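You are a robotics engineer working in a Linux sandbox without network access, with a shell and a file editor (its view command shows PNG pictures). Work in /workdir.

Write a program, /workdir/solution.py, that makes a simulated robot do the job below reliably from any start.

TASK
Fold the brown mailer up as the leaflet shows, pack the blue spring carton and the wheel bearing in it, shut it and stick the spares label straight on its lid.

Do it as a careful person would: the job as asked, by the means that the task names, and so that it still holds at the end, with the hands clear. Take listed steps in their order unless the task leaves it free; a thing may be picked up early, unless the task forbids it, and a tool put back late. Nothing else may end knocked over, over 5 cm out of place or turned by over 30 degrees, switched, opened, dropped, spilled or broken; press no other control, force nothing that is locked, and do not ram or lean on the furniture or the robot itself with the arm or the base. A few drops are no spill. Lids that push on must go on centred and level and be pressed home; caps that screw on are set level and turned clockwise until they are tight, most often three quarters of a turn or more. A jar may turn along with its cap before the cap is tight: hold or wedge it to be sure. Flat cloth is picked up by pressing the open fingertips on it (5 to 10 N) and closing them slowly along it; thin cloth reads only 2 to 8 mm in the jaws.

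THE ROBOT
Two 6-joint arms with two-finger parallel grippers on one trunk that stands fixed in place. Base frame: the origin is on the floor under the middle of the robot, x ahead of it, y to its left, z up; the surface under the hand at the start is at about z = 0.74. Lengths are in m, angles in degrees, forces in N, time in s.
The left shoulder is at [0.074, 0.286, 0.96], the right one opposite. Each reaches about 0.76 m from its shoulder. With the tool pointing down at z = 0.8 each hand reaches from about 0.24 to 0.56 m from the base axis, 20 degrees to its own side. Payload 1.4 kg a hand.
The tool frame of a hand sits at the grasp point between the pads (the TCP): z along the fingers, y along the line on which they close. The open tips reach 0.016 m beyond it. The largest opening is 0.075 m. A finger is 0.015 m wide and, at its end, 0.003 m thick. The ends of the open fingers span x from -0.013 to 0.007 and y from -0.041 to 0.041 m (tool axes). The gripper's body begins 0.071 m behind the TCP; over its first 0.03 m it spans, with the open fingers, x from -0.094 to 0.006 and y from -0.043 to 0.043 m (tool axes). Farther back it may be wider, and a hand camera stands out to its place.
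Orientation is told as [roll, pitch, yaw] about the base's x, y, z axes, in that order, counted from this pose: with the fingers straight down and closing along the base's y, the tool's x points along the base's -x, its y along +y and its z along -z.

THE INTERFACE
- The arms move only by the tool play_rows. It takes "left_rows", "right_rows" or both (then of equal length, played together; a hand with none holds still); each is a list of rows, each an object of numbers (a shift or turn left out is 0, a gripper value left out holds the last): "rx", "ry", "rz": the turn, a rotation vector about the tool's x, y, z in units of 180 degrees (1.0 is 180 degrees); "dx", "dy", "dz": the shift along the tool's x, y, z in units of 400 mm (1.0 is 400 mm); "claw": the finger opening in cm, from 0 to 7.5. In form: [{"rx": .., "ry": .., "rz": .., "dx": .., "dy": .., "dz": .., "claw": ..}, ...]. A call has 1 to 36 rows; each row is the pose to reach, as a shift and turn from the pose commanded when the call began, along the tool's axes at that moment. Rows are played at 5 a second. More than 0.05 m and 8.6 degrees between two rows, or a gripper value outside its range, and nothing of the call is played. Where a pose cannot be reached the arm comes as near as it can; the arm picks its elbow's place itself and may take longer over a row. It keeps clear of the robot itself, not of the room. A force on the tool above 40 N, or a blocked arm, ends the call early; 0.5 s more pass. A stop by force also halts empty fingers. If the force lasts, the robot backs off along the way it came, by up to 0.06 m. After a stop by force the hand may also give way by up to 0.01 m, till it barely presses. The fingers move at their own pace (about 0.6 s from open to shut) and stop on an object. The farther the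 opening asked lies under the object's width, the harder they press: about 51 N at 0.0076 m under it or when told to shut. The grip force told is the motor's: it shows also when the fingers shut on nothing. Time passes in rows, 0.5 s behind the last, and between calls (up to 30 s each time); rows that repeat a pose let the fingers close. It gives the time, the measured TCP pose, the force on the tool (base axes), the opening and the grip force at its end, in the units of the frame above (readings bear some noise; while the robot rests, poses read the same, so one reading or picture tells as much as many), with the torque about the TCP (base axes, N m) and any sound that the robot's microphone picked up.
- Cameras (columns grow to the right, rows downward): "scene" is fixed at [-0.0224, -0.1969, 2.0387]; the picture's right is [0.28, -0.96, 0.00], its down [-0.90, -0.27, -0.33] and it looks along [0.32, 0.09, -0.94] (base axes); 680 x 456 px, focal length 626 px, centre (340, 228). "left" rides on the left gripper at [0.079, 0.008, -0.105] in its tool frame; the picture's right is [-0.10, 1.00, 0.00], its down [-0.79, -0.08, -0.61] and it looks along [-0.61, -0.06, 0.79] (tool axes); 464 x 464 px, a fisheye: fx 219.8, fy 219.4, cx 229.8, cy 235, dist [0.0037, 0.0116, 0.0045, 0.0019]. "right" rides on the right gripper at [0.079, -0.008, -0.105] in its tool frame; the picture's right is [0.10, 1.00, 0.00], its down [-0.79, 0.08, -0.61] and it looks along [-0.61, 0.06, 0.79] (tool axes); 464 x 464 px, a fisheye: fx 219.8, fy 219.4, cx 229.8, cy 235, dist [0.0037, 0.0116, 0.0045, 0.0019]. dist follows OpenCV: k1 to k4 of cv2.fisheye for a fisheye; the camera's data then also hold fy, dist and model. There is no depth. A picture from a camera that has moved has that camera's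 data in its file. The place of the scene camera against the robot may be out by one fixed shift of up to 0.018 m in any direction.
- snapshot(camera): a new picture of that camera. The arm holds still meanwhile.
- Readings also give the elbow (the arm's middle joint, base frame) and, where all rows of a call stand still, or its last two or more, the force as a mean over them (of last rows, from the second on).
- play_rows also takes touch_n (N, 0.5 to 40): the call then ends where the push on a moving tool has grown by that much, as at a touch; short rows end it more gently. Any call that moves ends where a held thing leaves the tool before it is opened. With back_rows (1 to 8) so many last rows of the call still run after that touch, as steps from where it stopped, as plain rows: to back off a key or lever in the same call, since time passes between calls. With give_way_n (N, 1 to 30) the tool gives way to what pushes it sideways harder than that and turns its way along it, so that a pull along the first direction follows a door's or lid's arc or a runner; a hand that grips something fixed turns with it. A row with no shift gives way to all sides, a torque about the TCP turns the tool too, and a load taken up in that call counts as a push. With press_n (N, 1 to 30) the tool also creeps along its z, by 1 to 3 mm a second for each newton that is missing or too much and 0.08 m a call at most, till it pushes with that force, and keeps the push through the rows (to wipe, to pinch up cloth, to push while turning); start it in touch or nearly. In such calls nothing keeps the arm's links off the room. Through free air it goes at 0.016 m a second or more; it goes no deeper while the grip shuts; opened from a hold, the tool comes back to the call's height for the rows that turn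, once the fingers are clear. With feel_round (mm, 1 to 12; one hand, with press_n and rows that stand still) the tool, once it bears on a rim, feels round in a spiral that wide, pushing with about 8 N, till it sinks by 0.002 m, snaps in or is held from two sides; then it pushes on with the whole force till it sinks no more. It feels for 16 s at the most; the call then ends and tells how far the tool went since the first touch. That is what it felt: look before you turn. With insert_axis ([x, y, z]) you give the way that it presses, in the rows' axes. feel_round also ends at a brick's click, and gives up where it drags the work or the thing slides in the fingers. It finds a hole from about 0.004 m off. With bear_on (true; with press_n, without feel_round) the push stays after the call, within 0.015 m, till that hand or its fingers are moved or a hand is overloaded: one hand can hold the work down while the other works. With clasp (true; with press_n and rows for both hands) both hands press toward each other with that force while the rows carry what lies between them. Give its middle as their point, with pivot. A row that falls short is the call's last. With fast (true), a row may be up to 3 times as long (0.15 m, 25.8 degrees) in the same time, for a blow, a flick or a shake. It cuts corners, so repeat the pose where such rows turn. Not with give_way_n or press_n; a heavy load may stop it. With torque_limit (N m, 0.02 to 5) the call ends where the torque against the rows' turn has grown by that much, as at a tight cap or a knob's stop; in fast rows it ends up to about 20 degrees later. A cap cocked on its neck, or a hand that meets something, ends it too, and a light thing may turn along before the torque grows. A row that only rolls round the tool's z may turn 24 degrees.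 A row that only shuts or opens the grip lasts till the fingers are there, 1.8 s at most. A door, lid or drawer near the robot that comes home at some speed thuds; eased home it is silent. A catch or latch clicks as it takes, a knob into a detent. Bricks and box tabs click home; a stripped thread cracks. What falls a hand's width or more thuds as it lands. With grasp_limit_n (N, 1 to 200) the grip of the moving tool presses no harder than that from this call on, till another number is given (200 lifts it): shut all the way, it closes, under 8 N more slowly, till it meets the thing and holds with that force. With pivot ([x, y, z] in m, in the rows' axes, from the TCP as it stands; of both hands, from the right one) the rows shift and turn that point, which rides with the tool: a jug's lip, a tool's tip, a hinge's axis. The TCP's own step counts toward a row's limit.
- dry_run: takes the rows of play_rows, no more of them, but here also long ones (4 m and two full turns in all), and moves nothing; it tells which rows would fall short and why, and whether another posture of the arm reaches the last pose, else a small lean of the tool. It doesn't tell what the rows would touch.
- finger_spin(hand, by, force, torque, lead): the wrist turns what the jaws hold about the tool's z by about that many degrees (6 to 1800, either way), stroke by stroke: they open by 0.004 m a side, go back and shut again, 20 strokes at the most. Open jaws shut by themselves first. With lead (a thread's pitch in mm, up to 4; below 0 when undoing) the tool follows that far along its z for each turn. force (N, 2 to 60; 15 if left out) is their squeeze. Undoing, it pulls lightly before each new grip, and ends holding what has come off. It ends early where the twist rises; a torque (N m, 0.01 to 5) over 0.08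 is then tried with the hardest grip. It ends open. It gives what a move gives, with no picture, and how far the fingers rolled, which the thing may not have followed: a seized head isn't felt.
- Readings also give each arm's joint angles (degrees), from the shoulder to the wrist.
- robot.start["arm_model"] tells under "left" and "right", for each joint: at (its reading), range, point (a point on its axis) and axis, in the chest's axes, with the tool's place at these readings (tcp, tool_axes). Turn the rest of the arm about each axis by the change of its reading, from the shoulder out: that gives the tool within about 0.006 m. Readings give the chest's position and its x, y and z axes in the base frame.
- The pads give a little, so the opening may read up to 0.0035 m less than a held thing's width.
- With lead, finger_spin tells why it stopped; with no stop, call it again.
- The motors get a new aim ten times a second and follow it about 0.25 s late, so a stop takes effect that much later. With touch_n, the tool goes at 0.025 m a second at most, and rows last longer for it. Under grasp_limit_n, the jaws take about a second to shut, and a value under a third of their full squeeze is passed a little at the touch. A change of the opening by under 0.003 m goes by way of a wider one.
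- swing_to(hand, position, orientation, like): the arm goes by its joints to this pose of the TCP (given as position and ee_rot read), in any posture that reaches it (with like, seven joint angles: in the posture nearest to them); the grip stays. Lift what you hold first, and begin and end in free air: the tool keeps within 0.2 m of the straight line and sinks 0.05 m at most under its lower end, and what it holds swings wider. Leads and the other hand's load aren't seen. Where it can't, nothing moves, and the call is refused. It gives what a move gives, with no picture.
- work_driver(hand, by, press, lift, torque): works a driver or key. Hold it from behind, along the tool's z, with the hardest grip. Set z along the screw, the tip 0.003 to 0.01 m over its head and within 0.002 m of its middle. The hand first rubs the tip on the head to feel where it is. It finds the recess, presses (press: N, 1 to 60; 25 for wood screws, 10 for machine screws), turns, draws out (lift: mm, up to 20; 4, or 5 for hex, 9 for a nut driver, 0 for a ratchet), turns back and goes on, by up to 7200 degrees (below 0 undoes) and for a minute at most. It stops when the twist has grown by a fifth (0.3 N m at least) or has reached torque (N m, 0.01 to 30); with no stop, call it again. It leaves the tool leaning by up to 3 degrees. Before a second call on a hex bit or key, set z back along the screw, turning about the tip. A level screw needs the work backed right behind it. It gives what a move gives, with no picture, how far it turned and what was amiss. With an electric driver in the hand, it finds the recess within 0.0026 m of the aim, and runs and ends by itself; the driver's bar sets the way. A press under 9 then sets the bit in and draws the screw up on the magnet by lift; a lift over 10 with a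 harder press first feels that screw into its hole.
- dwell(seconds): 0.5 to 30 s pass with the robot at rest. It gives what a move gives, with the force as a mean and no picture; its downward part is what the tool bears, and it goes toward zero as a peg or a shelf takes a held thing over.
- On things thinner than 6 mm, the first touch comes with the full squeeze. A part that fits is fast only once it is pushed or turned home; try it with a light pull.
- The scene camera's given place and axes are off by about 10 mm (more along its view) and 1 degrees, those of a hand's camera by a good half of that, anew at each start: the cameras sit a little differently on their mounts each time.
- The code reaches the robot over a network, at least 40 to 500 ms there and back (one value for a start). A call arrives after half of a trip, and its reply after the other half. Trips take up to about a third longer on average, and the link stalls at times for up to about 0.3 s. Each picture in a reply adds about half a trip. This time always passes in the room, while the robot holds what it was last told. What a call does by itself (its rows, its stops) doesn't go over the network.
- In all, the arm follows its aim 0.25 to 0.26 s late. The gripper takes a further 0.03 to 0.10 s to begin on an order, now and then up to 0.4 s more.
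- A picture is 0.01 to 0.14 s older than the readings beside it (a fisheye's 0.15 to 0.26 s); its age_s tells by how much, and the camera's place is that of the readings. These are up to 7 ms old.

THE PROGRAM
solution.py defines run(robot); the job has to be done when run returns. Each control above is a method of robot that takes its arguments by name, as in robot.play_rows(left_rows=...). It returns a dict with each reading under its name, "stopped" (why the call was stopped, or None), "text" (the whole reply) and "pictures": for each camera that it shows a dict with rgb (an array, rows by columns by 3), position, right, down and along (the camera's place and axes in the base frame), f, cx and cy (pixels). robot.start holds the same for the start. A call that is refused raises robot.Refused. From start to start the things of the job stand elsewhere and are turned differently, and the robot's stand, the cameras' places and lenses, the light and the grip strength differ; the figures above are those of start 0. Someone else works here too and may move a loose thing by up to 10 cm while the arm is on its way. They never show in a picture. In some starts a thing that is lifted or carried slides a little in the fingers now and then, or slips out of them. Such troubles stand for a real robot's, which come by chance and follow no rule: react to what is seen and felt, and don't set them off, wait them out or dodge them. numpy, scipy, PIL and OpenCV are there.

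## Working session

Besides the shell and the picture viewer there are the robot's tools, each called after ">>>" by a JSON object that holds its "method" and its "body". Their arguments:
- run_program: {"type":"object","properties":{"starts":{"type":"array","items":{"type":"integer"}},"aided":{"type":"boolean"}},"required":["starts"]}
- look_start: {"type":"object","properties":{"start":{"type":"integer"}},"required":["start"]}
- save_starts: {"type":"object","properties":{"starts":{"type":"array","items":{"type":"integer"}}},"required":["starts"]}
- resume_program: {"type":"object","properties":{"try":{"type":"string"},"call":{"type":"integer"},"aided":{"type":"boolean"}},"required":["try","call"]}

Start 0 reads:
t: 0.0
left_position: [0.2674, 0.0512, 0.9762]
left_ee_rot: [-0.6, 0.1, -0.1]
left_contact_force: [-0.2, -0.1, 0.1]
left_wrist_torque: [0.02, 0.03, -0.01]
left_finger_gap: 0.0749
left_gripper_force: 0.0
left_joint angles: [44.5, 17.6, 0.0, 85.0, 77.0, 89.5, 44.4]
left_elbow: [0.1319, 0.2292, 1.2098]
right_position: [0.3557, -0.2343, 0.955]
right_ee_rot: [-0.3, -0.1, 0.0]
right_contact_force: [-1.0, 0.5, -0.1]
right_wrist_torque: [-0.02, 0.0, -0.02]
right_finger_gap: 0.0751
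right_gripper_force: 0.0
right_joint angles: [11.1, 16.4, 0.0, 91.5, 72.1, 90.3, 11.1]
right_elbow: [0.1524, -0.28, 1.2133]
chest position: [0.0, 0.0, 0.9602]
chest axes: [[1.0, 0.0, 0.0], [0.0, 1.0, 0.0], [0.0, 0.0, 1.0]]
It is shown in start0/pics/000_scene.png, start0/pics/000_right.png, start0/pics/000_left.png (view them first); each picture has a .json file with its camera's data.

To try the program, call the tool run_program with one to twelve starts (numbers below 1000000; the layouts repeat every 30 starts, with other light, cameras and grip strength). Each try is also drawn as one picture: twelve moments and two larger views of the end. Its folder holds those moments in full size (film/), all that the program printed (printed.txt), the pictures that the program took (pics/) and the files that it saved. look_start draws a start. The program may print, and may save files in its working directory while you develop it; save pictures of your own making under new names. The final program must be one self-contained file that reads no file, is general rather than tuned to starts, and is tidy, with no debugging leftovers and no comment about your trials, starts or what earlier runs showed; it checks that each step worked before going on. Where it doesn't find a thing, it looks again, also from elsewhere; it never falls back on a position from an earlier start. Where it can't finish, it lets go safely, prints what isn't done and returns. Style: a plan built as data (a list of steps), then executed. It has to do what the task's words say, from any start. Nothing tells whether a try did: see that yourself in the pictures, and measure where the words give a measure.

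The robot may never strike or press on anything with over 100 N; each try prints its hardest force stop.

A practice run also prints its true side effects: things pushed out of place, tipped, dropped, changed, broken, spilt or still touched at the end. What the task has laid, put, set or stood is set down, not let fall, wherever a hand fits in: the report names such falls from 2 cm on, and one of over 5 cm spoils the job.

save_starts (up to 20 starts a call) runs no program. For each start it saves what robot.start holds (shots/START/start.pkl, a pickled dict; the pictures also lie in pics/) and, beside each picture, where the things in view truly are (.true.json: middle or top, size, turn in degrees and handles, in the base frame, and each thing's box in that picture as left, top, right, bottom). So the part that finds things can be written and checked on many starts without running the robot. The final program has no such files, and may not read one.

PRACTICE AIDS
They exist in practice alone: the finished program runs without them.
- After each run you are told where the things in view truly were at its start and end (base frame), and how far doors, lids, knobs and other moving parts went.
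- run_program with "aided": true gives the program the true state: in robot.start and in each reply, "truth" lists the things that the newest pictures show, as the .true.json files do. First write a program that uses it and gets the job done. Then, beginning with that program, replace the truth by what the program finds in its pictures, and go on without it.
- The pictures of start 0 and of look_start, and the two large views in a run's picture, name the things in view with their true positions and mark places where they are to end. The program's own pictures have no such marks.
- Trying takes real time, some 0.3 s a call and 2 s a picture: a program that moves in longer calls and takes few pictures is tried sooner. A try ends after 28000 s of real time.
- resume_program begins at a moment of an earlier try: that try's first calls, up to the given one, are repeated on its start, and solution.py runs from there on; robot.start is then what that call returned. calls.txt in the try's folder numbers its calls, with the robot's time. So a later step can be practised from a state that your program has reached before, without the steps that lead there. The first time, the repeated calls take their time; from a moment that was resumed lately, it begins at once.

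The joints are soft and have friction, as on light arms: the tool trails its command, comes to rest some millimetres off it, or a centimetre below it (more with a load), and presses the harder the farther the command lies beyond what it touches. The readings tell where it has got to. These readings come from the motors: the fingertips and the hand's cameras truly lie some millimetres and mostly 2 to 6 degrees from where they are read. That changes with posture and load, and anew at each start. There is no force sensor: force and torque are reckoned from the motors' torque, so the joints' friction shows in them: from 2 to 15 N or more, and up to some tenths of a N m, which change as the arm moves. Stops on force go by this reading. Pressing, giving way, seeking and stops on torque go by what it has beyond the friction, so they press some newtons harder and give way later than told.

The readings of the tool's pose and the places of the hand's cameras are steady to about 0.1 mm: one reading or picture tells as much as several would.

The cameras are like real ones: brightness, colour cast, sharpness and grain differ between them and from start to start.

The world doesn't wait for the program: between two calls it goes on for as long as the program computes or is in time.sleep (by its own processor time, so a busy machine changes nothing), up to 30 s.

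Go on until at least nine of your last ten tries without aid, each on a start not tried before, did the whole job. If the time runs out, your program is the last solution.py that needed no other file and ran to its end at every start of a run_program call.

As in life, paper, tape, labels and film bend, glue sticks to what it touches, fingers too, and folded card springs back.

```bash
cd /workdir; ls -laR . | head -50; nproc; free -g; python3 -c "import cv2, numpy, scipy; print(cv2.__version__, numpy.__version__, scipy.__version__)"
```

```text
.:
total 16
drwxr-xr-x  4 agent agent 4096 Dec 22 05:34 .
drwxr-xr-x 22 root  root  4096 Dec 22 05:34 ..
drwxr-xr-x  2 agent agent 4096 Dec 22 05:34 pics
drwxr-xr-x  3 agent agent 4096 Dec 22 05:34 start0

./pics:
total 8
drwxr-xr-x 2 agent agent 4096 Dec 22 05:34 .
drwxr-xr-x 4 agent agent 4096 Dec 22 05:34 ..

./start0:
total 12
drwxr-xr-x 3 agent agent 4096 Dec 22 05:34 .
drwxr-xr-x 4 agent agent 4096 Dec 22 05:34 ..
drwxr-xr-x 2 agent agent 4096 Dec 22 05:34 pics

./start0/pics:
total 988
drwxr-xr-x 2 agent agent   4096 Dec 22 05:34 .
drwxr-xr-x 3 agent agent   4096 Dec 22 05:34 ..
-rw-r--r-- 1 agent agent    270 Jan  1  1970 000_left.json
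-rw-r--r-- 1 agent agent 281427 Jan  1  1970 000_left.png
-rw-r--r-- 1 agent agent    272 Jan  1  1970 000_right.json
-rw-r--r-- 1 agent agent 278196 Jan  1  1970 000_right.png
-rw-r--r-- 1 agent agent    199 Jan  1  1970 000_scene.json
-rw-r--r-- 1 agent agent 429355 Jan  1  1970 000_scene.png
2
               total        used        free      shared  buff/cache   available
Mem:               3           0           3           0           0           3
Swap:              0           0           0
4.12.0 2.3.5 1.16.1
```

View /workdir/start0/pics/000_scene.png

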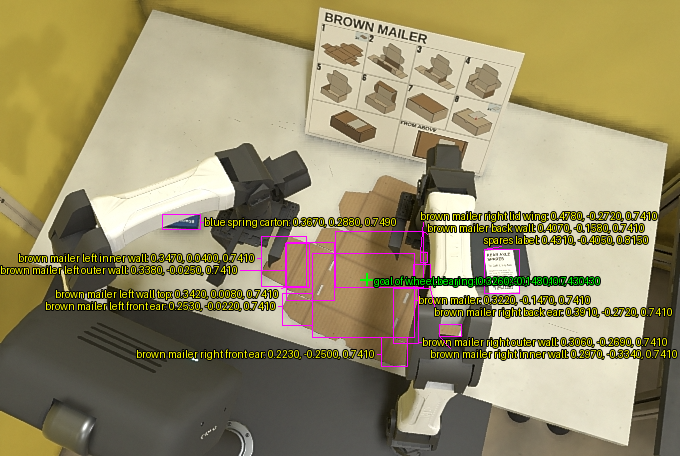

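View /workdir/start0/pics/000_right.png

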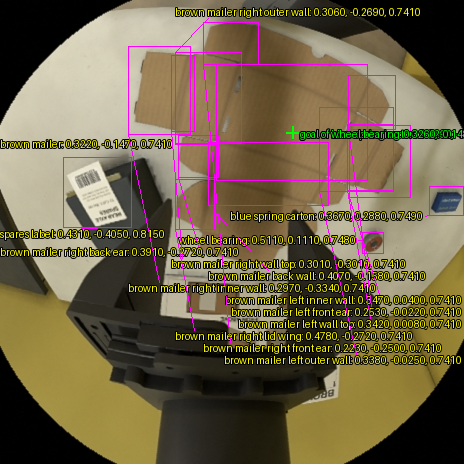

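View /workdir/start0/pics/000_left.png

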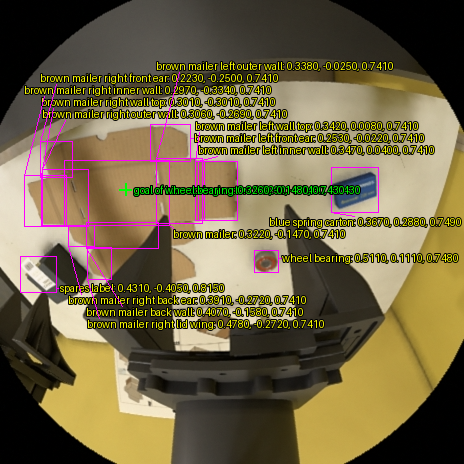

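>>> {"method": "save_starts", "body": {"starts": [0,1,2,3,4,5,6,7,8,9,10,11,12,13,14,15,16,17,18,19]}}

```text
shots/0: start.pkl, pics/000_scene.true.json, pics/000_right.true.json, pics/000_left.true.json
shots/1: start.pkl, pics/000_scene.true.json, pics/000_right.true.json, pics/000_left.true.json
shots/2: start.pkl, pics/000_scene.true.json, pics/000_right.true.json, pics/000_left.true.json
shots/3: start.pkl, pics/000_scene.true.json, pics/000_right.true.json, pics/000_left.true.json
shots/4: start.pkl, pics/000_scene.true.json, pics/000_right.true.json, pics/000_left.true.json
shots/5: start.pkl, pics/000_scene.true.json, pics/000_right.true.json, pics/000_left.true.json
shots/6: start.pkl, pics/000_scene.true.json, pics/000_right.true.json, pics/000_left.true.json
shots/7: start.pkl, pics/000_scene.true.json, pics/000_right.true.json, pics/000_left.true.json
shots/8: start.pkl, pics/000_scene.true.json, pics/000_right.true.json, pics/000_left.true.json
shots/9: start.pkl, pics/000_scene.true.json, pics/000_right.true.json, pics/000_left.true.json
shots/10: start.pkl, pics/000_scene.true.json, pics/000_right.true.json, pics/000_left.true.json
shots/11: start.pkl, pics/000_scene.true.json, pics/000_right.true.json, pics/000_left.true.json
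shots/12: start.pkl, pics/000_scene.true.json, pics/000_right.true.json, pics/000_left.true.json
shots/13: start.pkl, pics/000_scene.true.json, pics/000_right.true.json, pics/000_left.true.json
shots/14: start.pkl, pics/000_scene.true.json, pics/000_right.true.json, pics/000_left.true.json
shots/15: start.pkl, pics/000_scene.true.json, pics/000_right.true.json, pics/000_left.true.json
shots/16: start.pkl, pics/000_scene.true.json, pics/000_right.true.json, pics/000_left.true.json
shots/17: start.pkl, pics/000_scene.true.json, pics/000_right.true.json, pics/000_left.true.json
shots/18: start.pkl, pics/000_scene.true.json, pics/000_right.true.json, pics/000_left.true.json
shots/19: start.pkl, pics/000_scene.true.json, pics/000_right.true.json, pics/000_left.true.json
```

```bash
cd /workdir; cat start0/pics/*.json; ls -R shots | head -40
```

```text
{"position": [0.1882, 0.0593, 1.0805], "right": [0.1, 0.995, -0.0115], "down": [0.7867, -0.072, 0.6131], "along": [0.6092, -0.0704, -0.7899], "f": 219.8, "cx": 229.8, "cy": 235.0, "fy": 219.4, "dist": [0.0037, 0.0116, 0.0045, 0.0019], "model": "fisheye", "age_s": 0.214}{"position": [0.2752, -0.2416, 1.0604], "right": [-0.097, 0.9952, -0.0062], "down": [0.7849, 0.0803, 0.6145], "along": [0.612, 0.0547, -0.789], "f": 219.8, "cx": 229.8, "cy": 235.0, "fy": 219.4, "dist": [0.0037, 0.0116, 0.0045, 0.0019], "model": "fisheye", "age_s": 0.244}{"position": [-0.0224, -0.1969, 2.0387], "right": [0.2811, -0.9597, 0.0], "down": [-0.9047, -0.265, -0.3336], "along": [0.3202, 0.0938, -0.9427], "f": 626.4, "cx": 340.0, "cy": 228.0, "age_s": 0.106}shots:
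0
1
10
11
12
13
14
15
16
17
18
19
2
3
4
5
6
7
8
9

shots/0:
pics
start.pkl

shots/0/pics:
000_left.json
000_left.png
000_left.true.json
000_right.json
000_right.png
000_right.true.json
000_scene.json
000_scene.png
000_scene.true.json

shots/1:
pics
start.pkl
```

>>> {"method": "save_starts", "body": {"starts": [20,21,22,23,24,25,26,27,28,29]}}

```text
shots/20: start.pkl, pics/000_scene.true.json, pics/000_right.true.json, pics/000_left.true.json
shots/21: start.pkl, pics/000_scene.true.json, pics/000_right.true.json, pics/000_left.true.json
shots/22: start.pkl, pics/000_scene.true.json, pics/000_right.true.json, pics/000_left.true.json
shots/23: start.pkl, pics/000_scene.true.json, pics/000_right.true.json, pics/000_left.true.json
shots/24: start.pkl, pics/000_scene.true.json, pics/000_right.true.json, pics/000_left.true.json
shots/25: start.pkl, pics/000_scene.true.json, pics/000_right.true.json, pics/000_left.true.json
shots/26: start.pkl, pics/000_scene.true.json, pics/000_right.true.json, pics/000_left.true.json
shots/27: start.pkl, pics/000_scene.true.json, pics/000_right.true.json, pics/000_left.true.json
shots/28: start.pkl, pics/000_scene.true.json, pics/000_right.true.json, pics/000_left.true.json
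shots/29: start.pkl, pics/000_scene.true.json, pics/000_right.true.json, pics/000_left.true.json
```

```bash
cd /workdir; python3 -c "
import json,pickle
for c in ['scene','right','left']:
    d=json.load(open(f'shots/0/pics/000_{c}.true.json'))
    print(c, type(d))
    if isinstance(d,dict):
        for k,v in d.items():
            if isinstance(v,list):
                for x in v: print('  ',k,x)
            else: print('  ',k,v)
    else:
        for x in d: print('  ',x)
s=pickle.load(open('shots/0/start.pkl','rb'))
for k,v in s.items():
    if k!='pictures': print(k,':',v)
print({k:{kk:(vv if kk!='rgb' else vv.shape) for kk,vv in v.items()} for k,v in s['pictures'].items()})
"
```

```text
scene <class 'dict'>
   time_s 0.0
   things {'name': 'brown mailer', 'centre': [0.322, -0.147, 0.741], 'size': [0.186, 0.113, 0.003], 'yaw': -98.0, 'tilt': 0, 'foot_top_z': [0.74, 0.743], 'box': [312, 253, 414, 337]}
   things {'name': 'blue spring carton', 'centre': [0.367, 0.288, 0.749], 'size': [0.085, 0.045, 0.019], 'yaw': 104.0, 'tilt': 0, 'foot_top_z': [0.74, 0.759], 'box': [162, 214, 200, 229]}
   things {'name': 'brown mailer inside', 'top': [0.326, -0.148, 0.743], 'size': [0.142, 0.086], 'yaw': -98.0}
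   things {'name': 'wheel bearing', 'centre': [0.511, 0.111, 0.748], 'size': [0.047, 0.046, 0.017], 'yaw': -177.0, 'tilt': 0, 'foot_top_z': [0.74, 0.757]}
   things {'name': 'spares label', 'centre': [0.431, -0.405, 0.815], 'size': [0.06, 0.09, 0.0], 'yaw': -70.0, 'tilt': 0, 'foot_top_z': [0.814, 0.816], 'box': [484, 249, 519, 293]}
   things {'name': 'brown mailer right back ear', 'centre': [0.391, -0.272, 0.741], 'handles': [[0.384, -0.291, 0.741]], 'moves': 'turns', 'axis': [-0.99, 0.13, 0.0], 'pivot': [0.396, -0.248, 0.741], 'now': 0.0, 'shut_open': [90.0, 0.0], 'box': [413, 264, 430, 288]}
   things {'name': 'brown mailer right outer wall', 'centre': [0.306, -0.269, 0.741], 'moves': 'turns', 'axis': [-0.99, 0.13, 0.0], 'pivot': [0.309, -0.239, 0.741], 'now': -0.0, 'shut_open': [90.0, 0.0], 'box': [393, 288, 418, 343]}
   things {'name': 'brown mailer right wall top', 'centre': [0.301, -0.301, 0.741], 'moves': 'turns', 'axis': [-0.99, 0.13, 0.0], 'pivot': [0.302, -0.298, 0.741], 'now': 0.0, 'shut_open': [90.0, 0.0]}
   things {'name': 'brown mailer back wall', 'centre': [0.407, -0.158, 0.741], 'moves': 'turns', 'axis': [-0.13, -0.99, 0.0], 'pivot': [0.378, -0.154, 0.741], 'now': -0.0, 'shut_open': [90.0, 0.0], 'box': [335, 231, 423, 287]}
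   things {'name': 'brown mailer right inner wall', 'centre': [0.297, -0.334, 0.741], 'handles': [[0.294, -0.355, 0.741]], 'moves': 'turns', 'axis': [-0.99, 0.13, 0.0], 'pivot': [0.301, -0.305, 0.741], 'now': 0.0, 'shut_open': [90.0, 0.0], 'box': [439, 324, 461, 336]}
   things {'name': 'brown mailer left inner wall', 'centre': [0.347, 0.04, 0.741], 'handles': [[0.349, 0.061, 0.741]], 'moves': 'turns', 'axis': [0.99, -0.13, 0.0], 'pivot': [0.343, 0.011, 0.741], 'now': 0.0, 'shut_open': [90.0, 0.0], 'box': [261, 236, 306, 286]}
   things {'name': 'brown mailer left front ear', 'centre': [0.253, -0.022, 0.741], 'handles': [[0.259, -0.003, 0.741]], 'moves': 'turns', 'axis': [0.99, -0.13, 0.0], 'pivot': [0.248, -0.046, 0.741], 'now': -0.0, 'shut_open': [90.0, 0.0], 'box': [282, 293, 312, 325]}
   things {'name': 'brown mailer left wall top', 'centre': [0.342, 0.008, 0.741], 'moves': 'turns', 'axis': [0.99, -0.13, 0.0], 'pivot': [0.342, 0.004, 0.741], 'now': 0.0, 'shut_open': [90.0, 0.0], 'box': [285, 243, 309, 287]}
   things {'name': 'brown mailer right lid wing', 'centre': [0.478, -0.272, 0.741], 'handles': [[0.487, -0.294, 0.741]], 'moves': 'turns', 'axis': [-0.99, 0.13, 0.0], 'pivot': [0.478, -0.251, 0.741], 'now': 0.0, 'shut_open': [90.0, 0.0], 'box': [420, 252, 427, 262]}
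   things {'name': 'brown mailer right front ear', 'centre': [0.223, -0.25, 0.741], 'handles': [[0.224, -0.27, 0.741]], 'moves': 'turns', 'axis': [-0.99, 0.13, 0.0], 'pivot': [0.224, -0.225, 0.741], 'now': -0.0, 'shut_open': [90.0, 0.0], 'box': [381, 337, 407, 366]}
   things {'name': 'brown mailer left outer wall', 'centre': [0.338, -0.025, 0.741], 'moves': 'turns', 'axis': [0.99, -0.13, 0.0], 'pivot': [0.334, -0.055, 0.741], 'now': -0.0, 'shut_open': [90.0, 0.0], 'box': [286, 242, 334, 300]}
right <class 'dict'>
   time_s 0.0
   things {'name': 'brown mailer', 'centre': [0.322, -0.147, 0.741], 'size': [0.186, 0.113, 0.003], 'yaw': -98.0, 'tilt': 0, 'foot_top_z': [0.74, 0.743], 'box': [216, 64, 367, 180]}
   things {'name': 'blue spring carton', 'centre': [0.367, 0.288, 0.749], 'size': [0.085, 0.045, 0.019], 'yaw': 104.0, 'tilt': 0, 'foot_top_z': [0.74, 0.759], 'box': [429, 186, 463, 215]}
   things {'name': 'brown mailer inside', 'top': [0.326, -0.148, 0.743], 'size': [0.142, 0.086], 'yaw': -98.0}
   things {'name': 'wheel bearing', 'centre': [0.511, 0.111, 0.748], 'size': [0.047, 0.046, 0.017], 'yaw': -177.0, 'tilt': 0, 'foot_top_z': [0.74, 0.757], 'box': [362, 232, 383, 253]}
   things {'name': 'spares label', 'centre': [0.431, -0.405, 0.815], 'size': [0.06, 0.09, 0.0], 'yaw': -70.0, 'tilt': 0, 'foot_top_z': [0.814, 0.816], 'box': [63, 157, 131, 227]}
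   things {'name': 'brown mailer right back ear', 'centre': [0.391, -0.272, 0.741], 'handles': [[0.384, -0.291, 0.741]], 'moves': 'turns', 'axis': [-0.99, 0.13, 0.0], 'pivot': [0.396, -0.248, 0.741], 'now': 0.0, 'shut_open': [90.0, 0.0], 'box': [178, 135, 218, 177]}
   things {'name': 'brown mailer right outer wall', 'centre': [0.306, -0.269, 0.741], 'moves': 'turns', 'axis': [-0.99, 0.13, 0.0], 'pivot': [0.309, -0.239, 0.741], 'now': -0.0, 'shut_open': [90.0, 0.0], 'box': [175, 52, 241, 143]}
   things {'name': 'brown mailer right wall top', 'centre': [0.301, -0.301, 0.741], 'moves': 'turns', 'axis': [-0.99, 0.13, 0.0], 'pivot': [0.302, -0.298, 0.741], 'now': 0.0, 'shut_open': [90.0, 0.0], 'box': [171, 55, 194, 131]}
   things {'name': 'brown mailer back wall', 'centre': [0.407, -0.158, 0.741], 'moves': 'turns', 'axis': [-0.13, -0.99, 0.0], 'pivot': [0.378, -0.154, 0.741], 'now': -0.0, 'shut_open': [90.0, 0.0], 'box': [208, 142, 328, 205]}
   things {'name': 'brown mailer right inner wall', 'centre': [0.297, -0.334, 0.741], 'handles': [[0.294, -0.355, 0.741]], 'moves': 'turns', 'axis': [-0.99, 0.13, 0.0], 'pivot': [0.301, -0.305, 0.741], 'now': 0.0, 'shut_open': [90.0, 0.0], 'box': [128, 46, 190, 134]}
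   things {'name': 'brown mailer left inner wall', 'centre': [0.347, 0.04, 0.741], 'handles': [[0.349, 0.061, 0.741]], 'moves': 'turns', 'axis': [0.99, -0.13, 0.0], 'pivot': [0.343, 0.011, 0.741], 'now': 0.0, 'shut_open': [90.0, 0.0], 'box': [349, 125, 410, 197]}
   things {'name': 'brown mailer left front ear', 'centre': [0.253, -0.022, 0.741], 'handles': [[0.259, -0.003, 0.741]], 'moves': 'turns', 'axis': [0.99, -0.13, 0.0], 'pivot': [0.248, -0.046, 0.741], 'now': -0.0, 'shut_open': [90.0, 0.0], 'box': [348, 75, 395, 129]}
   things {'name': 'brown mailer left wall top', 'centre': [0.342, 0.008, 0.741], 'moves': 'turns', 'axis': [0.99, -0.13, 0.0], 'pivot': [0.342, 0.004, 0.741], 'now': 0.0, 'shut_open': [90.0, 0.0], 'box': [347, 124, 393, 190]}
   things {'name': 'brown mailer right lid wing', 'centre': [0.478, -0.272, 0.741], 'handles': [[0.487, -0.294, 0.741]], 'moves': 'turns', 'axis': [-0.99, 0.13, 0.0], 'pivot': [0.478, -0.251, 0.741], 'now': 0.0, 'shut_open': [90.0, 0.0], 'box': [175, 179, 214, 229]}
   things {'name': 'brown mailer right front ear', 'centre': [0.223, -0.25, 0.741], 'handles': [[0.224, -0.27, 0.741]], 'moves': 'turns', 'axis': [-0.99, 0.13, 0.0], 'pivot': [0.224, -0.225, 0.741], 'now': -0.0, 'shut_open': [90.0, 0.0], 'box': [203, 22, 258, 64]}
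   things {'name': 'brown mailer left outer wall', 'centre': [0.338, -0.025, 0.741], 'moves': 'turns', 'axis': [0.99, -0.13, 0.0], 'pivot': [0.334, -0.055, 0.741], 'now': -0.0, 'shut_open': [90.0, 0.0], 'box': [319, 107, 393, 191]}
left <class 'dict'>
   time_s 0.0
   things {'name': 'brown mailer', 'centre': [0.322, -0.147, 0.741], 'size': [0.186, 0.113, 0.003], 'yaw': -98.0, 'tilt': 0, 'foot_top_z': [0.74, 0.743], 'box': [64, 160, 169, 225]}
   things {'name': 'blue spring carton', 'centre': [0.367, 0.288, 0.749], 'size': [0.085, 0.045, 0.019], 'yaw': 104.0, 'tilt': 0, 'foot_top_z': [0.74, 0.759], 'box': [331, 167, 378, 212]}
   things {'name': 'brown mailer inside', 'top': [0.326, -0.148, 0.743], 'size': [0.142, 0.086], 'yaw': -98.0}
   things {'name': 'wheel bearing', 'centre': [0.511, 0.111, 0.748], 'size': [0.047, 0.046, 0.017], 'yaw': -177.0, 'tilt': 0, 'foot_top_z': [0.74, 0.757], 'box': [254, 250, 278, 272]}
   things {'name': 'spares label', 'centre': [0.431, -0.405, 0.815], 'size': [0.06, 0.09, 0.0], 'yaw': -70.0, 'tilt': 0, 'foot_top_z': [0.814, 0.816], 'box': [20, 256, 56, 292]}
   things {'name': 'brown mailer right back ear', 'centre': [0.391, -0.272, 0.741], 'handles': [[0.384, -0.291, 0.741]], 'moves': 'turns', 'axis': [-0.99, 0.13, 0.0], 'pivot': [0.396, -0.248, 0.741], 'now': 0.0, 'shut_open': [90.0, 0.0], 'box': [68, 225, 94, 246]}
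   things {'name': 'brown mailer right outer wall', 'centre': [0.306, -0.269, 0.741], 'moves': 'turns', 'axis': [-0.99, 0.13, 0.0], 'pivot': [0.309, -0.239, 0.741], 'now': -0.0, 'shut_open': [90.0, 0.0], 'box': [42, 169, 88, 226]}
   things {'name': 'brown mailer right wall top', 'centre': [0.301, -0.301, 0.741], 'moves': 'turns', 'axis': [-0.99, 0.13, 0.0], 'pivot': [0.302, -0.298, 0.741], 'now': 0.0, 'shut_open': [90.0, 0.0], 'box': [41, 175, 66, 225]}
   things {'name': 'brown mailer back wall', 'centre': [0.407, -0.158, 0.741], 'moves': 'turns', 'axis': [-0.13, -0.99, 0.0], 'pivot': [0.378, -0.154, 0.741], 'now': -0.0, 'shut_open': [90.0, 0.0], 'box': [86, 222, 158, 248]}
   things {'name': 'brown mailer right inner wall', 'centre': [0.297, -0.334, 0.741], 'handles': [[0.294, -0.355, 0.741]], 'moves': 'turns', 'axis': [-0.99, 0.13, 0.0], 'pivot': [0.301, -0.305, 0.741], 'now': 0.0, 'shut_open': [90.0, 0.0], 'box': [24, 175, 64, 226]}
   things {'name': 'brown mailer left inner wall', 'centre': [0.347, 0.04, 0.741], 'handles': [[0.349, 0.061, 0.741]], 'moves': 'turns', 'axis': [0.99, -0.13, 0.0], 'pivot': [0.343, 0.011, 0.741], 'now': 0.0, 'shut_open': [90.0, 0.0], 'box': [198, 161, 237, 220]}
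   things {'name': 'brown mailer left front ear', 'centre': [0.253, -0.022, 0.741], 'handles': [[0.259, -0.003, 0.741]], 'moves': 'turns', 'axis': [0.99, -0.13, 0.0], 'pivot': [0.248, -0.046, 0.741], 'now': -0.0, 'shut_open': [90.0, 0.0], 'box': [150, 124, 190, 161]}
   things {'name': 'brown mailer left wall top', 'centre': [0.342, 0.008, 0.741], 'moves': 'turns', 'axis': [0.99, -0.13, 0.0], 'pivot': [0.342, 0.004, 0.741], 'now': 0.0, 'shut_open': [90.0, 0.0], 'box': [195, 161, 204, 220]}
   things {'name': 'brown mailer right lid wing', 'centre': [0.478, -0.272, 0.741], 'handles': [[0.487, -0.294, 0.741]], 'moves': 'turns', 'axis': [-0.99, 0.13, 0.0], 'pivot': [0.478, -0.251, 0.741], 'now': 0.0, 'shut_open': [90.0, 0.0], 'box': [87, 247, 111, 279]}
   things {'name': 'brown mailer right front ear', 'centre': [0.223, -0.25, 0.741], 'handles': [[0.224, -0.27, 0.741]], 'moves': 'turns', 'axis': [-0.99, 0.13, 0.0], 'pivot': [0.224, -0.225, 0.741], 'now': -0.0, 'shut_open': [90.0, 0.0], 'box': [40, 141, 72, 177]}
   things {'name': 'brown mailer left outer wall', 'centre': [0.338, -0.025, 0.741], 'moves': 'turns', 'axis': [0.99, -0.13, 0.0], 'pivot': [0.334, -0.055, 0.741], 'now': -0.0, 'shut_open': [90.0, 0.0], 'box': [156, 158, 202, 223]}
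stopped : None
text : t: 0.0
left_position: [0.2674, 0.0512, 0.9762]
left_ee_rot: [-0.6, 0.1, -0.1]
left_contact_force: [-0.2, -0.1, 0.1]
left_wrist_torque: [0.02, 0.03, -0.01]
left_finger_gap: 0.0749
left_gripper_force: 0.0
left_joint angles: [44.5, 17.6, 0.0, 85.0, 77.0, 89.5, 44.4]
left_elbow: [0.1319, 0.2292, 1.2098]
right_position: [0.3557, -0.2343, 0.955]
right_ee_rot: [-0.3, -0.1, 0.0]
right_contact_force: [-1.0, 0.5, -0.1]
right_wrist_torque: [-0.02, 0.0, -0.02]
right_finger_gap: 0.0751
right_gripper_force: 0.0
right_joint angles: [11.1, 16.4, 0.0, 91.5, 72.1, 90.3, 11.1]
right_elbow: [0.1524, -0.28, 1.2133]
chest position: [0.0, 0.0, 0.9602]
chest axes: [[1.0, 0.0, 0.0], [0.0, 1.0, 0.0], [0.0, 0.0, 1.0]]
t : 0.0
left_position : [0.2674, 0.0512, 0.9762]
left_ee_rot : [-0.6, 0.1, -0.1]
left_contact_force : [-0.2, -0.1, 0.1]
left_wrist_torque : [0.02, 0.03, -0.01]
left_finger_gap : 0.0749
left_gripper_force : 0.0
left_joint angles : [44.5, 17.6, 0.0, 85.0, 77.0, 89.5, 44.4]
left_elbow : [0.1319, 0.2292, 1.2098]
right_position : [0.3557, -0.2343, 0.955]
right_ee_rot : [-0.3, -0.1, 0.0]
right_contact_force : [-1.0, 0.5, -0.1]
right_wrist_torque : [-0.02, 0.0, -0.02]
right_finger_gap : 0.0751
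right_gripper_force : 0.0
right_joint angles : [11.1, 16.4, 0.0, 91.5, 72.1, 90.3, 11.1]
right_elbow : [0.1524, -0.28, 1.2133]
chest position : [0.0, 0.0, 0.9602]
chest axes : [[1.0, 0.0, 0.0], [0.0, 1.0, 0.0], [0.0, 0.0, 1.0]]
arm_model : {'left': {'at': [44.49, 17.65, 0.0, 85.0, 76.96, 89.48, 44.36], 'range': [[-148.0, 173.0], [-88.0, 118.0], [0.0, 0.0], [2.0, 175.0], [-88.0, 88.0], [2.0, 178.0], [-118.0, 118.0]], 'point': [[0.06, 0.3, -0.0409], [0.0743, 0.286, 0.0], [0.0743, 0.286, 0.0], [0.1314, 0.2299, 0.2516], [0.3113, 0.0532, 0.2564], [0.3398, 0.0251, 0.1827], [0.3116, 0.0524, 0.1472]], 'axis': [[0.0, 0.0, -1.0], [0.7008, 0.7134, 0.0], [0.0, 0.0, 0.0], [0.7008, 0.7134, 0.0], [0.7008, 0.7134, 0.0], [0.7134, -0.7007, 0.0068], [0.0015, 0.0112, 0.9999]], 'slides': [False, False, False, False, False, False, False], 'tcp': [0.2674, 0.0511, 0.0162], 'tool_axes': [[-1.0, 0.0022, 0.0015], [0.0022, 0.9999, -0.0112], [-0.0015, -0.0112, -0.9999]]}, 'right': {'at': [11.1, 16.36, 0.0, 91.48, 72.14, 90.33, 11.11], 'range': [[-148.0, 173.0], [-88.0, 118.0], [0.0, 0.0], [2.0, 175.0], [-88.0, 88.0], [2.0, 178.0], [-118.0, 118.0]], 'point': [[0.06, -0.3, -0.0409], [0.0796, -0.2961, 0.0], [0.0796, -0.2961, 0.0], [0.1526, -0.2818, 0.2533], [0.3995, -0.2334, 0.2354], [0.4383, -0.2258, 0.1614], [0.3996, -0.2336, 0.1261]], 'axis': [[0.0, 0.0, 1.0], [-0.1925, 0.9813, 0.0], [0.0, 0.0, 0.0], [-0.1925, 0.9813, 0.0], [-0.1925, 0.9813, 0.0], [-0.9813, -0.1925, -0.0004], [0.0015, -0.0056, -1.0]], 'slides': [False, False, False, False, False, False, False], 'tcp': [0.3558, -0.2343, -0.005], 'tool_axes': [[-1.0, 0.0002, -0.0015], [0.0002, 1.0, -0.0056], [0.0015, -0.0056, -1.0]]}}
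{'scene': {'position': array([-0.0224, -0.1969,  2.0387]), 'right': array([ 0.2811, -0.9597,  0.    ]), 'down': array([-0.9047, -0.265 , -0.3336]), 'along': array([ 0.3202,  0.0938, -0.9427]), 'f': 626.4, 'cx': 340.0, 'cy': 228.0, 'age_s': 0.106, 'rgb': (456, 680, 3)}, 'right': {'position': array([ 0.2752, -0.2416,  1.0604]), 'right': array([-0.097 ,  0.9952, -0.0062]), 'down': array([0.7849, 0.0803, 0.6145]), 'along': array([ 0.612 ,  0.0547, -0.789 ]), 'f': 219.8, 'cx': 229.8, 'cy': 235.0, 'fy': 219.4, 'dist': array([0.0037, 0.0116, 0.0045, 0.0019]), 'model': 'fisheye', 'age_s': 0.244, 'rgb': (464, 464, 3)}, 'left': {'position': array([0.1882, 0.0593, 1.0805]), 'right': array([ 0.1   ,  0.995 , -0.0115]), 'down': array([ 0.7867, -0.072 ,  0.6131]), 'along': array([ 0.6092, -0.0704, -0.7899]), 'f': 219.8, 'cx': 229.8, 'cy': 235.0, 'fy': 219.4, 'dist': array([0.0037, 0.0116, 0.0045, 0.0019]), 'model': 'fisheye', 'age_s': 0.214, 'rgb': (464, 464, 3)}}
```

```bash
cd /workdir; mkdir -p v; python3 -c "
import cv2
im=cv2.imread('shots/0/pics/000_scene.png')
cv2.imwrite('v/a.png',cv2.resize(im,None,fx=2,fy=2,interpolation=cv2.INTER_CUBIC))
cv2.imwrite('v/b.png',cv2.resize(im[0:180,295:535],None,fx=6,fy=6,interpolation=cv2.INTER_CUBIC))
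"
```

```text
(no output)
```

View /workdir/v/a.png

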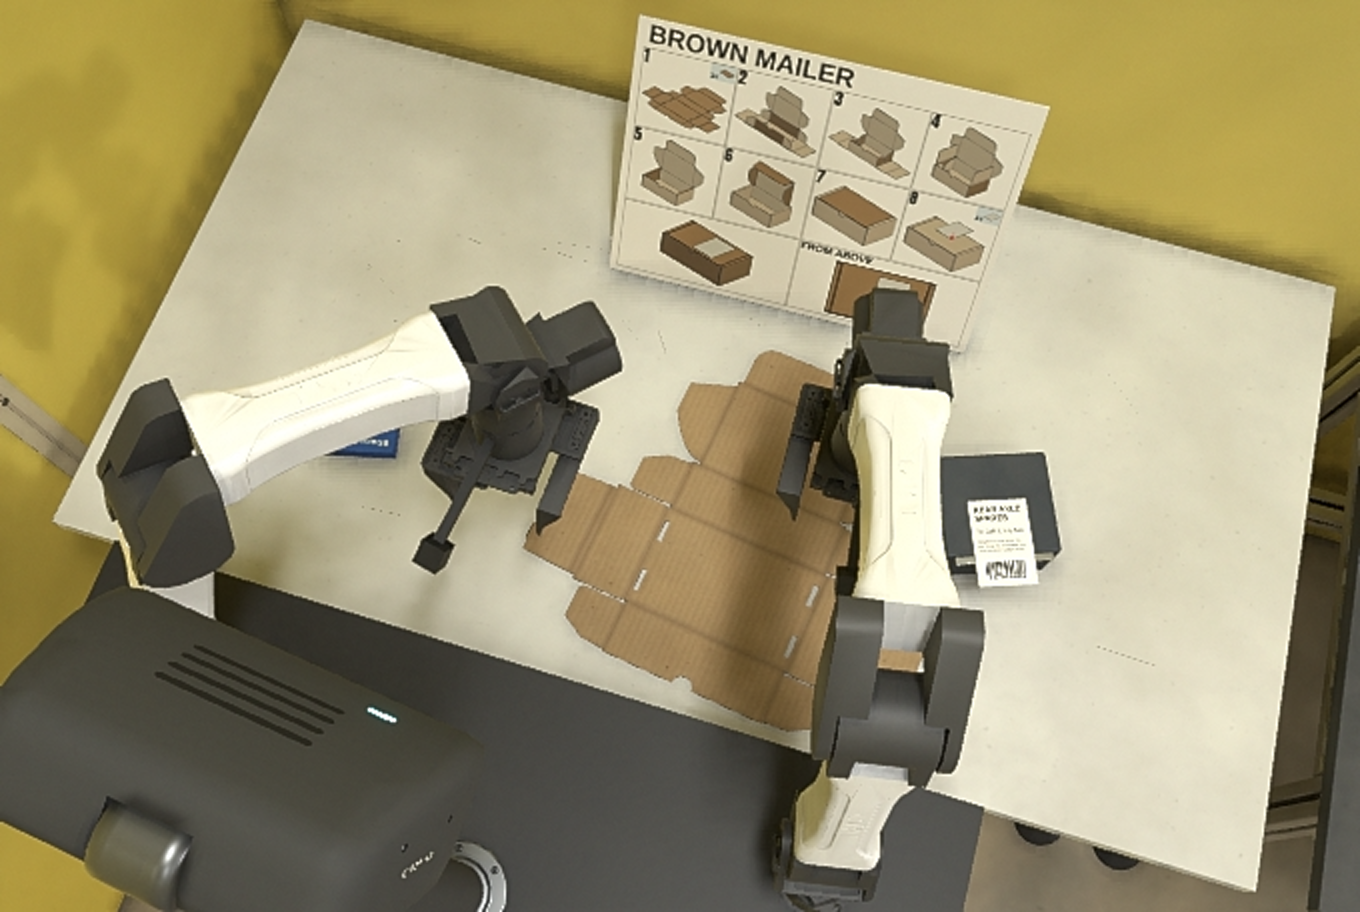

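View /workdir/v/b.png

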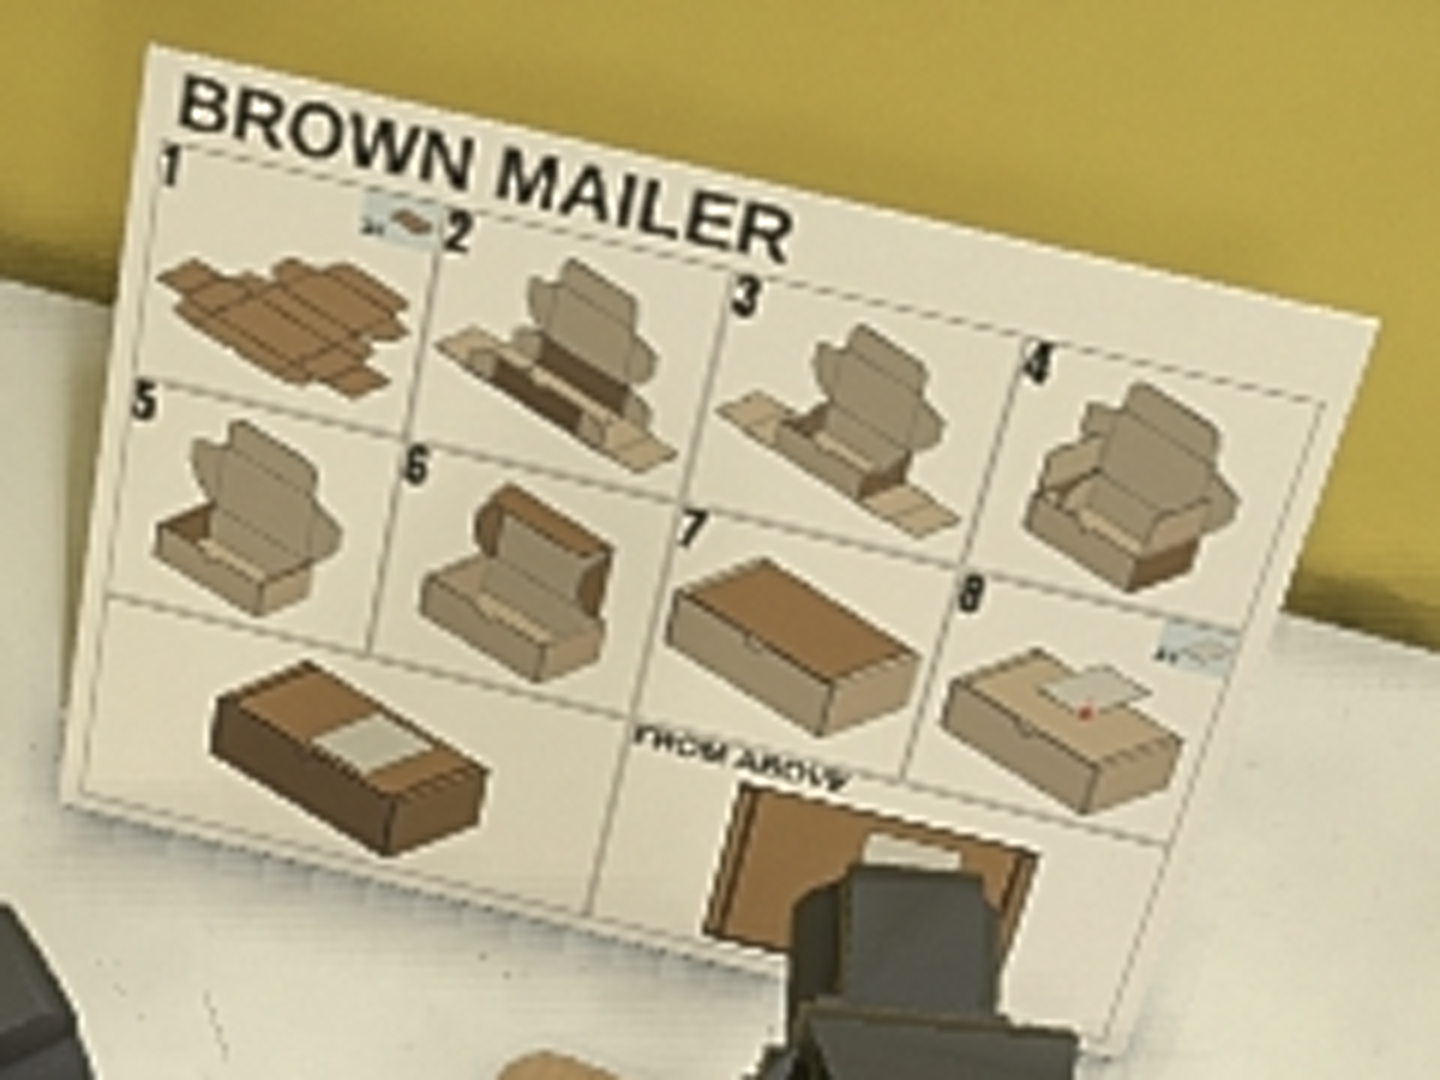

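```bash
cd /workdir; python3 -c "
import cv2, numpy as np
for k in range(0,30,6):
    ims=[cv2.imread(f'shots/{i}/pics/000_scene.png') for i in range(k,k+6)]
    for i,im in enumerate(ims): cv2.putText(im,str(k+i),(5,30),0,1,(0,0,255),2)
    cv2.imwrite(f'v/m{k}.png',np.vstack([np.hstack(ims[0:2]),np.hstack(ims[2:4]),np.hstack(ims[4:6])]))
"
python3 -c "
import json,pickle
for i in range(30):
    T={}
    for c in ['scene','right','left']:
        for x in json.load(open(f'shots/{i}/pics/000_{c}.true.json'))['things']: T[x['name']]=x
    s=pickle.load(open(f'shots/{i}/start.pkl','rb'))
    def f(n):
        if n not in T: return '-'
        x=T[n]; return f\"{x['centre']} {x['size']} {x['yaw']}\"
    print(i,'M',f('brown mailer'),'C',f('blue spring carton'),'B',f('wheel bearing'),'L',f('spares label'), [n for n in T if not n.startswith('brown mailer') and n not in ('blue spring carton','wheel bearing','spares label')])
"
```

```text
0 M [0.322, -0.147, 0.741] [0.186, 0.113, 0.003] -98.0 C [0.367, 0.288, 0.749] [0.085, 0.045, 0.019] 104.0 B [0.511, 0.111, 0.748] [0.047, 0.046, 0.017] -177.0 L [0.431, -0.405, 0.815] [0.06, 0.09, 0.0] -70.0 []
1 M [0.37, 0.041, 0.741] [0.186, 0.113, 0.003] -58.0 C [0.419, 0.395, 0.749] [0.085, 0.045, 0.019] -25.0 B [0.52, 0.459, 0.748] [0.047, 0.046, 0.017] -149.0 L [0.556, -0.279, 0.815] [0.06, 0.09, 0.0] -59.0 []
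2 M [0.482, -0.135, 0.741] [0.186, 0.113, 0.003] -109.0 C [0.406, 0.163, 0.749] [0.085, 0.045, 0.019] -151.0 B [0.571, 0.121, 0.748] [0.047, 0.046, 0.017] -164.0 L [0.584, -0.396, 0.815] [0.06, 0.09, 0.0] -110.0 ['label feeder']
3 M [0.396, 0.046, 0.741] [0.186, 0.113, 0.003] 172.0 C [0.258, 0.419, 0.749] [0.085, 0.045, 0.019] -56.0 B [0.378, 0.259, 0.748] [0.047, 0.046, 0.017] 40.0 L [0.47, -0.313, 0.815] [0.06, 0.09, 0.0] -59.0 []
4 M [0.447, -0.015, 0.741] [0.186, 0.113, 0.003] 70.0 C [0.565, 0.283, 0.749] [0.085, 0.045, 0.019] -110.0 B [0.454, 0.325, 0.748] [0.047, 0.046, 0.017] -176.0 L [0.384, -0.357, 0.815] [0.06, 0.09, 0.0] -53.0 []
5 M [0.385, 0.005, 0.741] [0.186, 0.113, 0.003] 9.0 C [0.534, 0.252, 0.749] [0.085, 0.045, 0.019] 119.0 B [0.501, 0.423, 0.748] [0.047, 0.046, 0.017] -44.0 L [0.414, -0.232, 0.815] [0.06, 0.09, 0.0] -107.0 ['label feeder']
6 M [0.339, 0.018, 0.741] [0.186, 0.113, 0.003] -71.0 C [0.558, 0.348, 0.749] [0.085, 0.045, 0.019] -138.0 B [0.311, 0.313, 0.748] [0.047, 0.046, 0.017] -58.0 L [0.387, -0.388, 0.815] [0.06, 0.09, 0.0] -65.0 []
7 M [0.351, -0.006, 0.741] [0.186, 0.113, 0.003] -97.0 C [0.571, 0.159, 0.749] [0.085, 0.045, 0.019] 171.0 B [0.435, 0.274, 0.748] [0.047, 0.046, 0.017] -52.0 L [0.488, -0.368, 0.815] [0.06, 0.09, 0.0] -75.0 []
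8 M [0.431, -0.037, 0.741] [0.186, 0.113, 0.003] -127.0 C [0.473, 0.418, 0.749] [0.085, 0.045, 0.019] 137.0 B [0.531, 0.242, 0.748] [0.047, 0.046, 0.017] 0.0 L [0.563, -0.333, 0.815] [0.06, 0.09, 0.0] -93.0 []
9 M [0.329, -0.11, 0.741] [0.186, 0.113, 0.003] -37.0 C [0.454, 0.275, 0.749] [0.085, 0.045, 0.019] -46.0 B [0.304, 0.254, 0.748] [0.047, 0.046, 0.017] -67.0 L [0.293, -0.425, 0.815] [0.06, 0.09, 0.0] -98.0 ['label feeder']
10 M [0.473, -0.122, 0.741] [0.186, 0.113, 0.003] -42.0 C [0.386, 0.209, 0.749] [0.085, 0.045, 0.019] 115.0 B [0.476, 0.273, 0.748] [0.047, 0.046, 0.017] -79.0 L [0.556, -0.419, 0.815] [0.06, 0.09, 0.0] -81.0 []
11 M [0.516, 0.01, 0.741] [0.186, 0.113, 0.003] 33.0 C [0.588, 0.413, 0.749] [0.085, 0.045, 0.019] -65.0 B [0.397, 0.394, 0.748] [0.047, 0.046, 0.017] -160.0 L [0.518, -0.235, 0.815] [0.06, 0.09, 0.0] -58.0 ['label feeder']
12 M [0.381, 0.05, 0.741] [0.186, 0.113, 0.003] -73.0 C [0.537, 0.291, 0.749] [0.085, 0.045, 0.019] -148.0 B [0.517, 0.412, 0.748] [0.047, 0.046, 0.017] 125.0 L [0.581, -0.242, 0.815] [0.06, 0.09, 0.0] -82.0 []
13 M [0.319, -0.082, 0.741] [0.186, 0.113, 0.003] -116.0 C [0.434, 0.166, 0.749] [0.085, 0.045, 0.019] -123.0 B [0.299, 0.234, 0.748] [0.047, 0.046, 0.017] -103.0 L [0.384, -0.402, 0.815] [0.06, 0.09, 0.0] -92.0 []
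14 M [0.488, 0.017, 0.741] [0.186, 0.113, 0.003] 119.0 C [0.307, 0.464, 0.749] [0.085, 0.045, 0.019] -5.0 B [0.454, 0.263, 0.748] [0.047, 0.046, 0.017] -157.0 L [0.346, -0.347, 0.815] [0.06, 0.09, 0.0] -118.0 []
15 M [0.446, -0.049, 0.741] [0.186, 0.113, 0.003] -59.0 C [0.511, 0.268, 0.749] [0.085, 0.045, 0.019] -79.0 B [0.426, 0.336, 0.748] [0.047, 0.046, 0.017] -114.0 L [0.518, -0.362, 0.815] [0.06, 0.09, 0.0] -66.0 ['label feeder']
16 M [0.338, -0.066, 0.741] [0.186, 0.113, 0.003] -71.0 C [0.562, 0.229, 0.749] [0.085, 0.045, 0.019] 172.0 B [0.51, 0.359, 0.748] [0.047, 0.046, 0.017] 78.0 L [0.376, -0.373, 0.815] [0.06, 0.09, 0.0] -108.0 []
17 M [0.394, -0.019, 0.741] [0.186, 0.113, 0.003] -112.0 C [0.547, 0.258, 0.749] [0.085, 0.045, 0.019] 174.0 B [0.384, 0.38, 0.748] [0.047, 0.046, 0.017] 13.0 L [0.322, -0.323, 0.815] [0.06, 0.09, 0.0] -96.0 ['label feeder']
18 M [0.495, 0.038, 0.741] [0.186, 0.113, 0.003] 42.0 C [0.55, 0.482, 0.749] [0.085, 0.045, 0.019] 146.0 B [0.516, 0.337, 0.748] [0.047, 0.046, 0.017] 46.0 L [0.425, -0.215, 0.815] [0.06, 0.09, 0.0] -93.0 ['label feeder']
19 M [0.534, -0.096, 0.741] [0.186, 0.113, 0.003] 43.0 C [0.558, 0.287, 0.749] [0.085, 0.045, 0.019] 6.0 B [0.449, 0.18, 0.748] [0.047, 0.046, 0.017] 139.0 L [0.551, -0.451, 0.815] [0.06, 0.09, 0.0] -101.0 []
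20 M [0.418, 0.165, 0.741] [0.186, 0.113, 0.003] -157.0 C [0.464, 0.473, 0.749] [0.085, 0.045, 0.019] 132.0 B [0.494, 0.353, 0.748] [0.047, 0.046, 0.017] 177.0 L [0.48, -0.234, 0.815] [0.06, 0.09, 0.0] -106.0 []
21 M [0.482, 0.005, 0.741] [0.186, 0.113, 0.003] 85.0 C [0.469, 0.448, 0.749] [0.085, 0.045, 0.019] 110.0 B [0.425, 0.223, 0.748] [0.047, 0.046, 0.017] 117.0 L [0.493, -0.325, 0.815] [0.06, 0.09, 0.0] -109.0 []
22 M [0.389, 0.18, 0.741] [0.186, 0.113, 0.003] 154.0 C [0.366, 0.368, 0.749] [0.085, 0.045, 0.019] -16.0 B [0.471, 0.382, 0.748] [0.047, 0.046, 0.017] 90.0 L [0.5, -0.156, 0.815] [0.06, 0.09, 0.0] -80.0 []
23 M [0.41, 0.038, 0.741] [0.186, 0.113, 0.003] -60.0 C [0.571, 0.287, 0.749] [0.085, 0.045, 0.019] 35.0 B [0.467, 0.452, 0.748] [0.047, 0.046, 0.017] 141.0 L [0.349, -0.265, 0.815] [0.06, 0.09, 0.0] -73.0 ['label feeder']
24 M [0.497, -0.021, 0.741] [0.186, 0.113, 0.003] 144.0 C [0.611, 0.383, 0.749] [0.085, 0.045, 0.019] 150.0 B [0.513, 0.194, 0.748] [0.047, 0.046, 0.017] 139.0 L [0.478, -0.434, 0.815] [0.06, 0.09, 0.0] -51.0 []
25 M [0.365, -0.014, 0.741] [0.186, 0.113, 0.003] -122.0 C [0.256, 0.274, 0.749] [0.085, 0.045, 0.019] 36.0 B [0.512, 0.179, 0.748] [0.047, 0.046, 0.017] -166.0 L [0.463, -0.329, 0.815] [0.06, 0.09, 0.0] -58.0 []
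26 M [0.393, -0.052, 0.741] [0.186, 0.113, 0.003] -25.0 C [0.474, 0.346, 0.749] [0.085, 0.045, 0.019] -160.0 B [0.378, 0.263, 0.748] [0.047, 0.046, 0.017] -154.0 L [0.402, -0.387, 0.815] [0.06, 0.09, 0.0] -125.0 []
27 M [0.433, 0.11, 0.741] [0.186, 0.113, 0.003] -106.0 C [0.574, 0.499, 0.749] [0.085, 0.045, 0.019] -7.0 B [0.592, 0.339, 0.748] [0.047, 0.046, 0.017] -116.0 L [0.642, -0.201, 0.815] [0.06, 0.09, 0.0] -68.0 []
28 M [0.475, 0.161, 0.742] [0.186, 0.113, 0.003] -90.0 C [0.665, 0.534, 0.749] [0.085, 0.045, 0.019] 58.0 B [0.574, 0.369, 0.748] [0.047, 0.046, 0.017] -132.0 L [0.621, -0.205, 0.815] [0.06, 0.09, 0.0] -113.0 []
29 M [0.319, 0.033, 0.741] [0.186, 0.113, 0.003] -117.0 C [0.515, 0.166, 0.749] [0.085, 0.045, 0.019] 53.0 B [0.366, 0.274, 0.748] [0.047, 0.046, 0.017] 159.0 L [0.437, -0.383, 0.815] [0.06, 0.09, 0.0] -115.0 []
```

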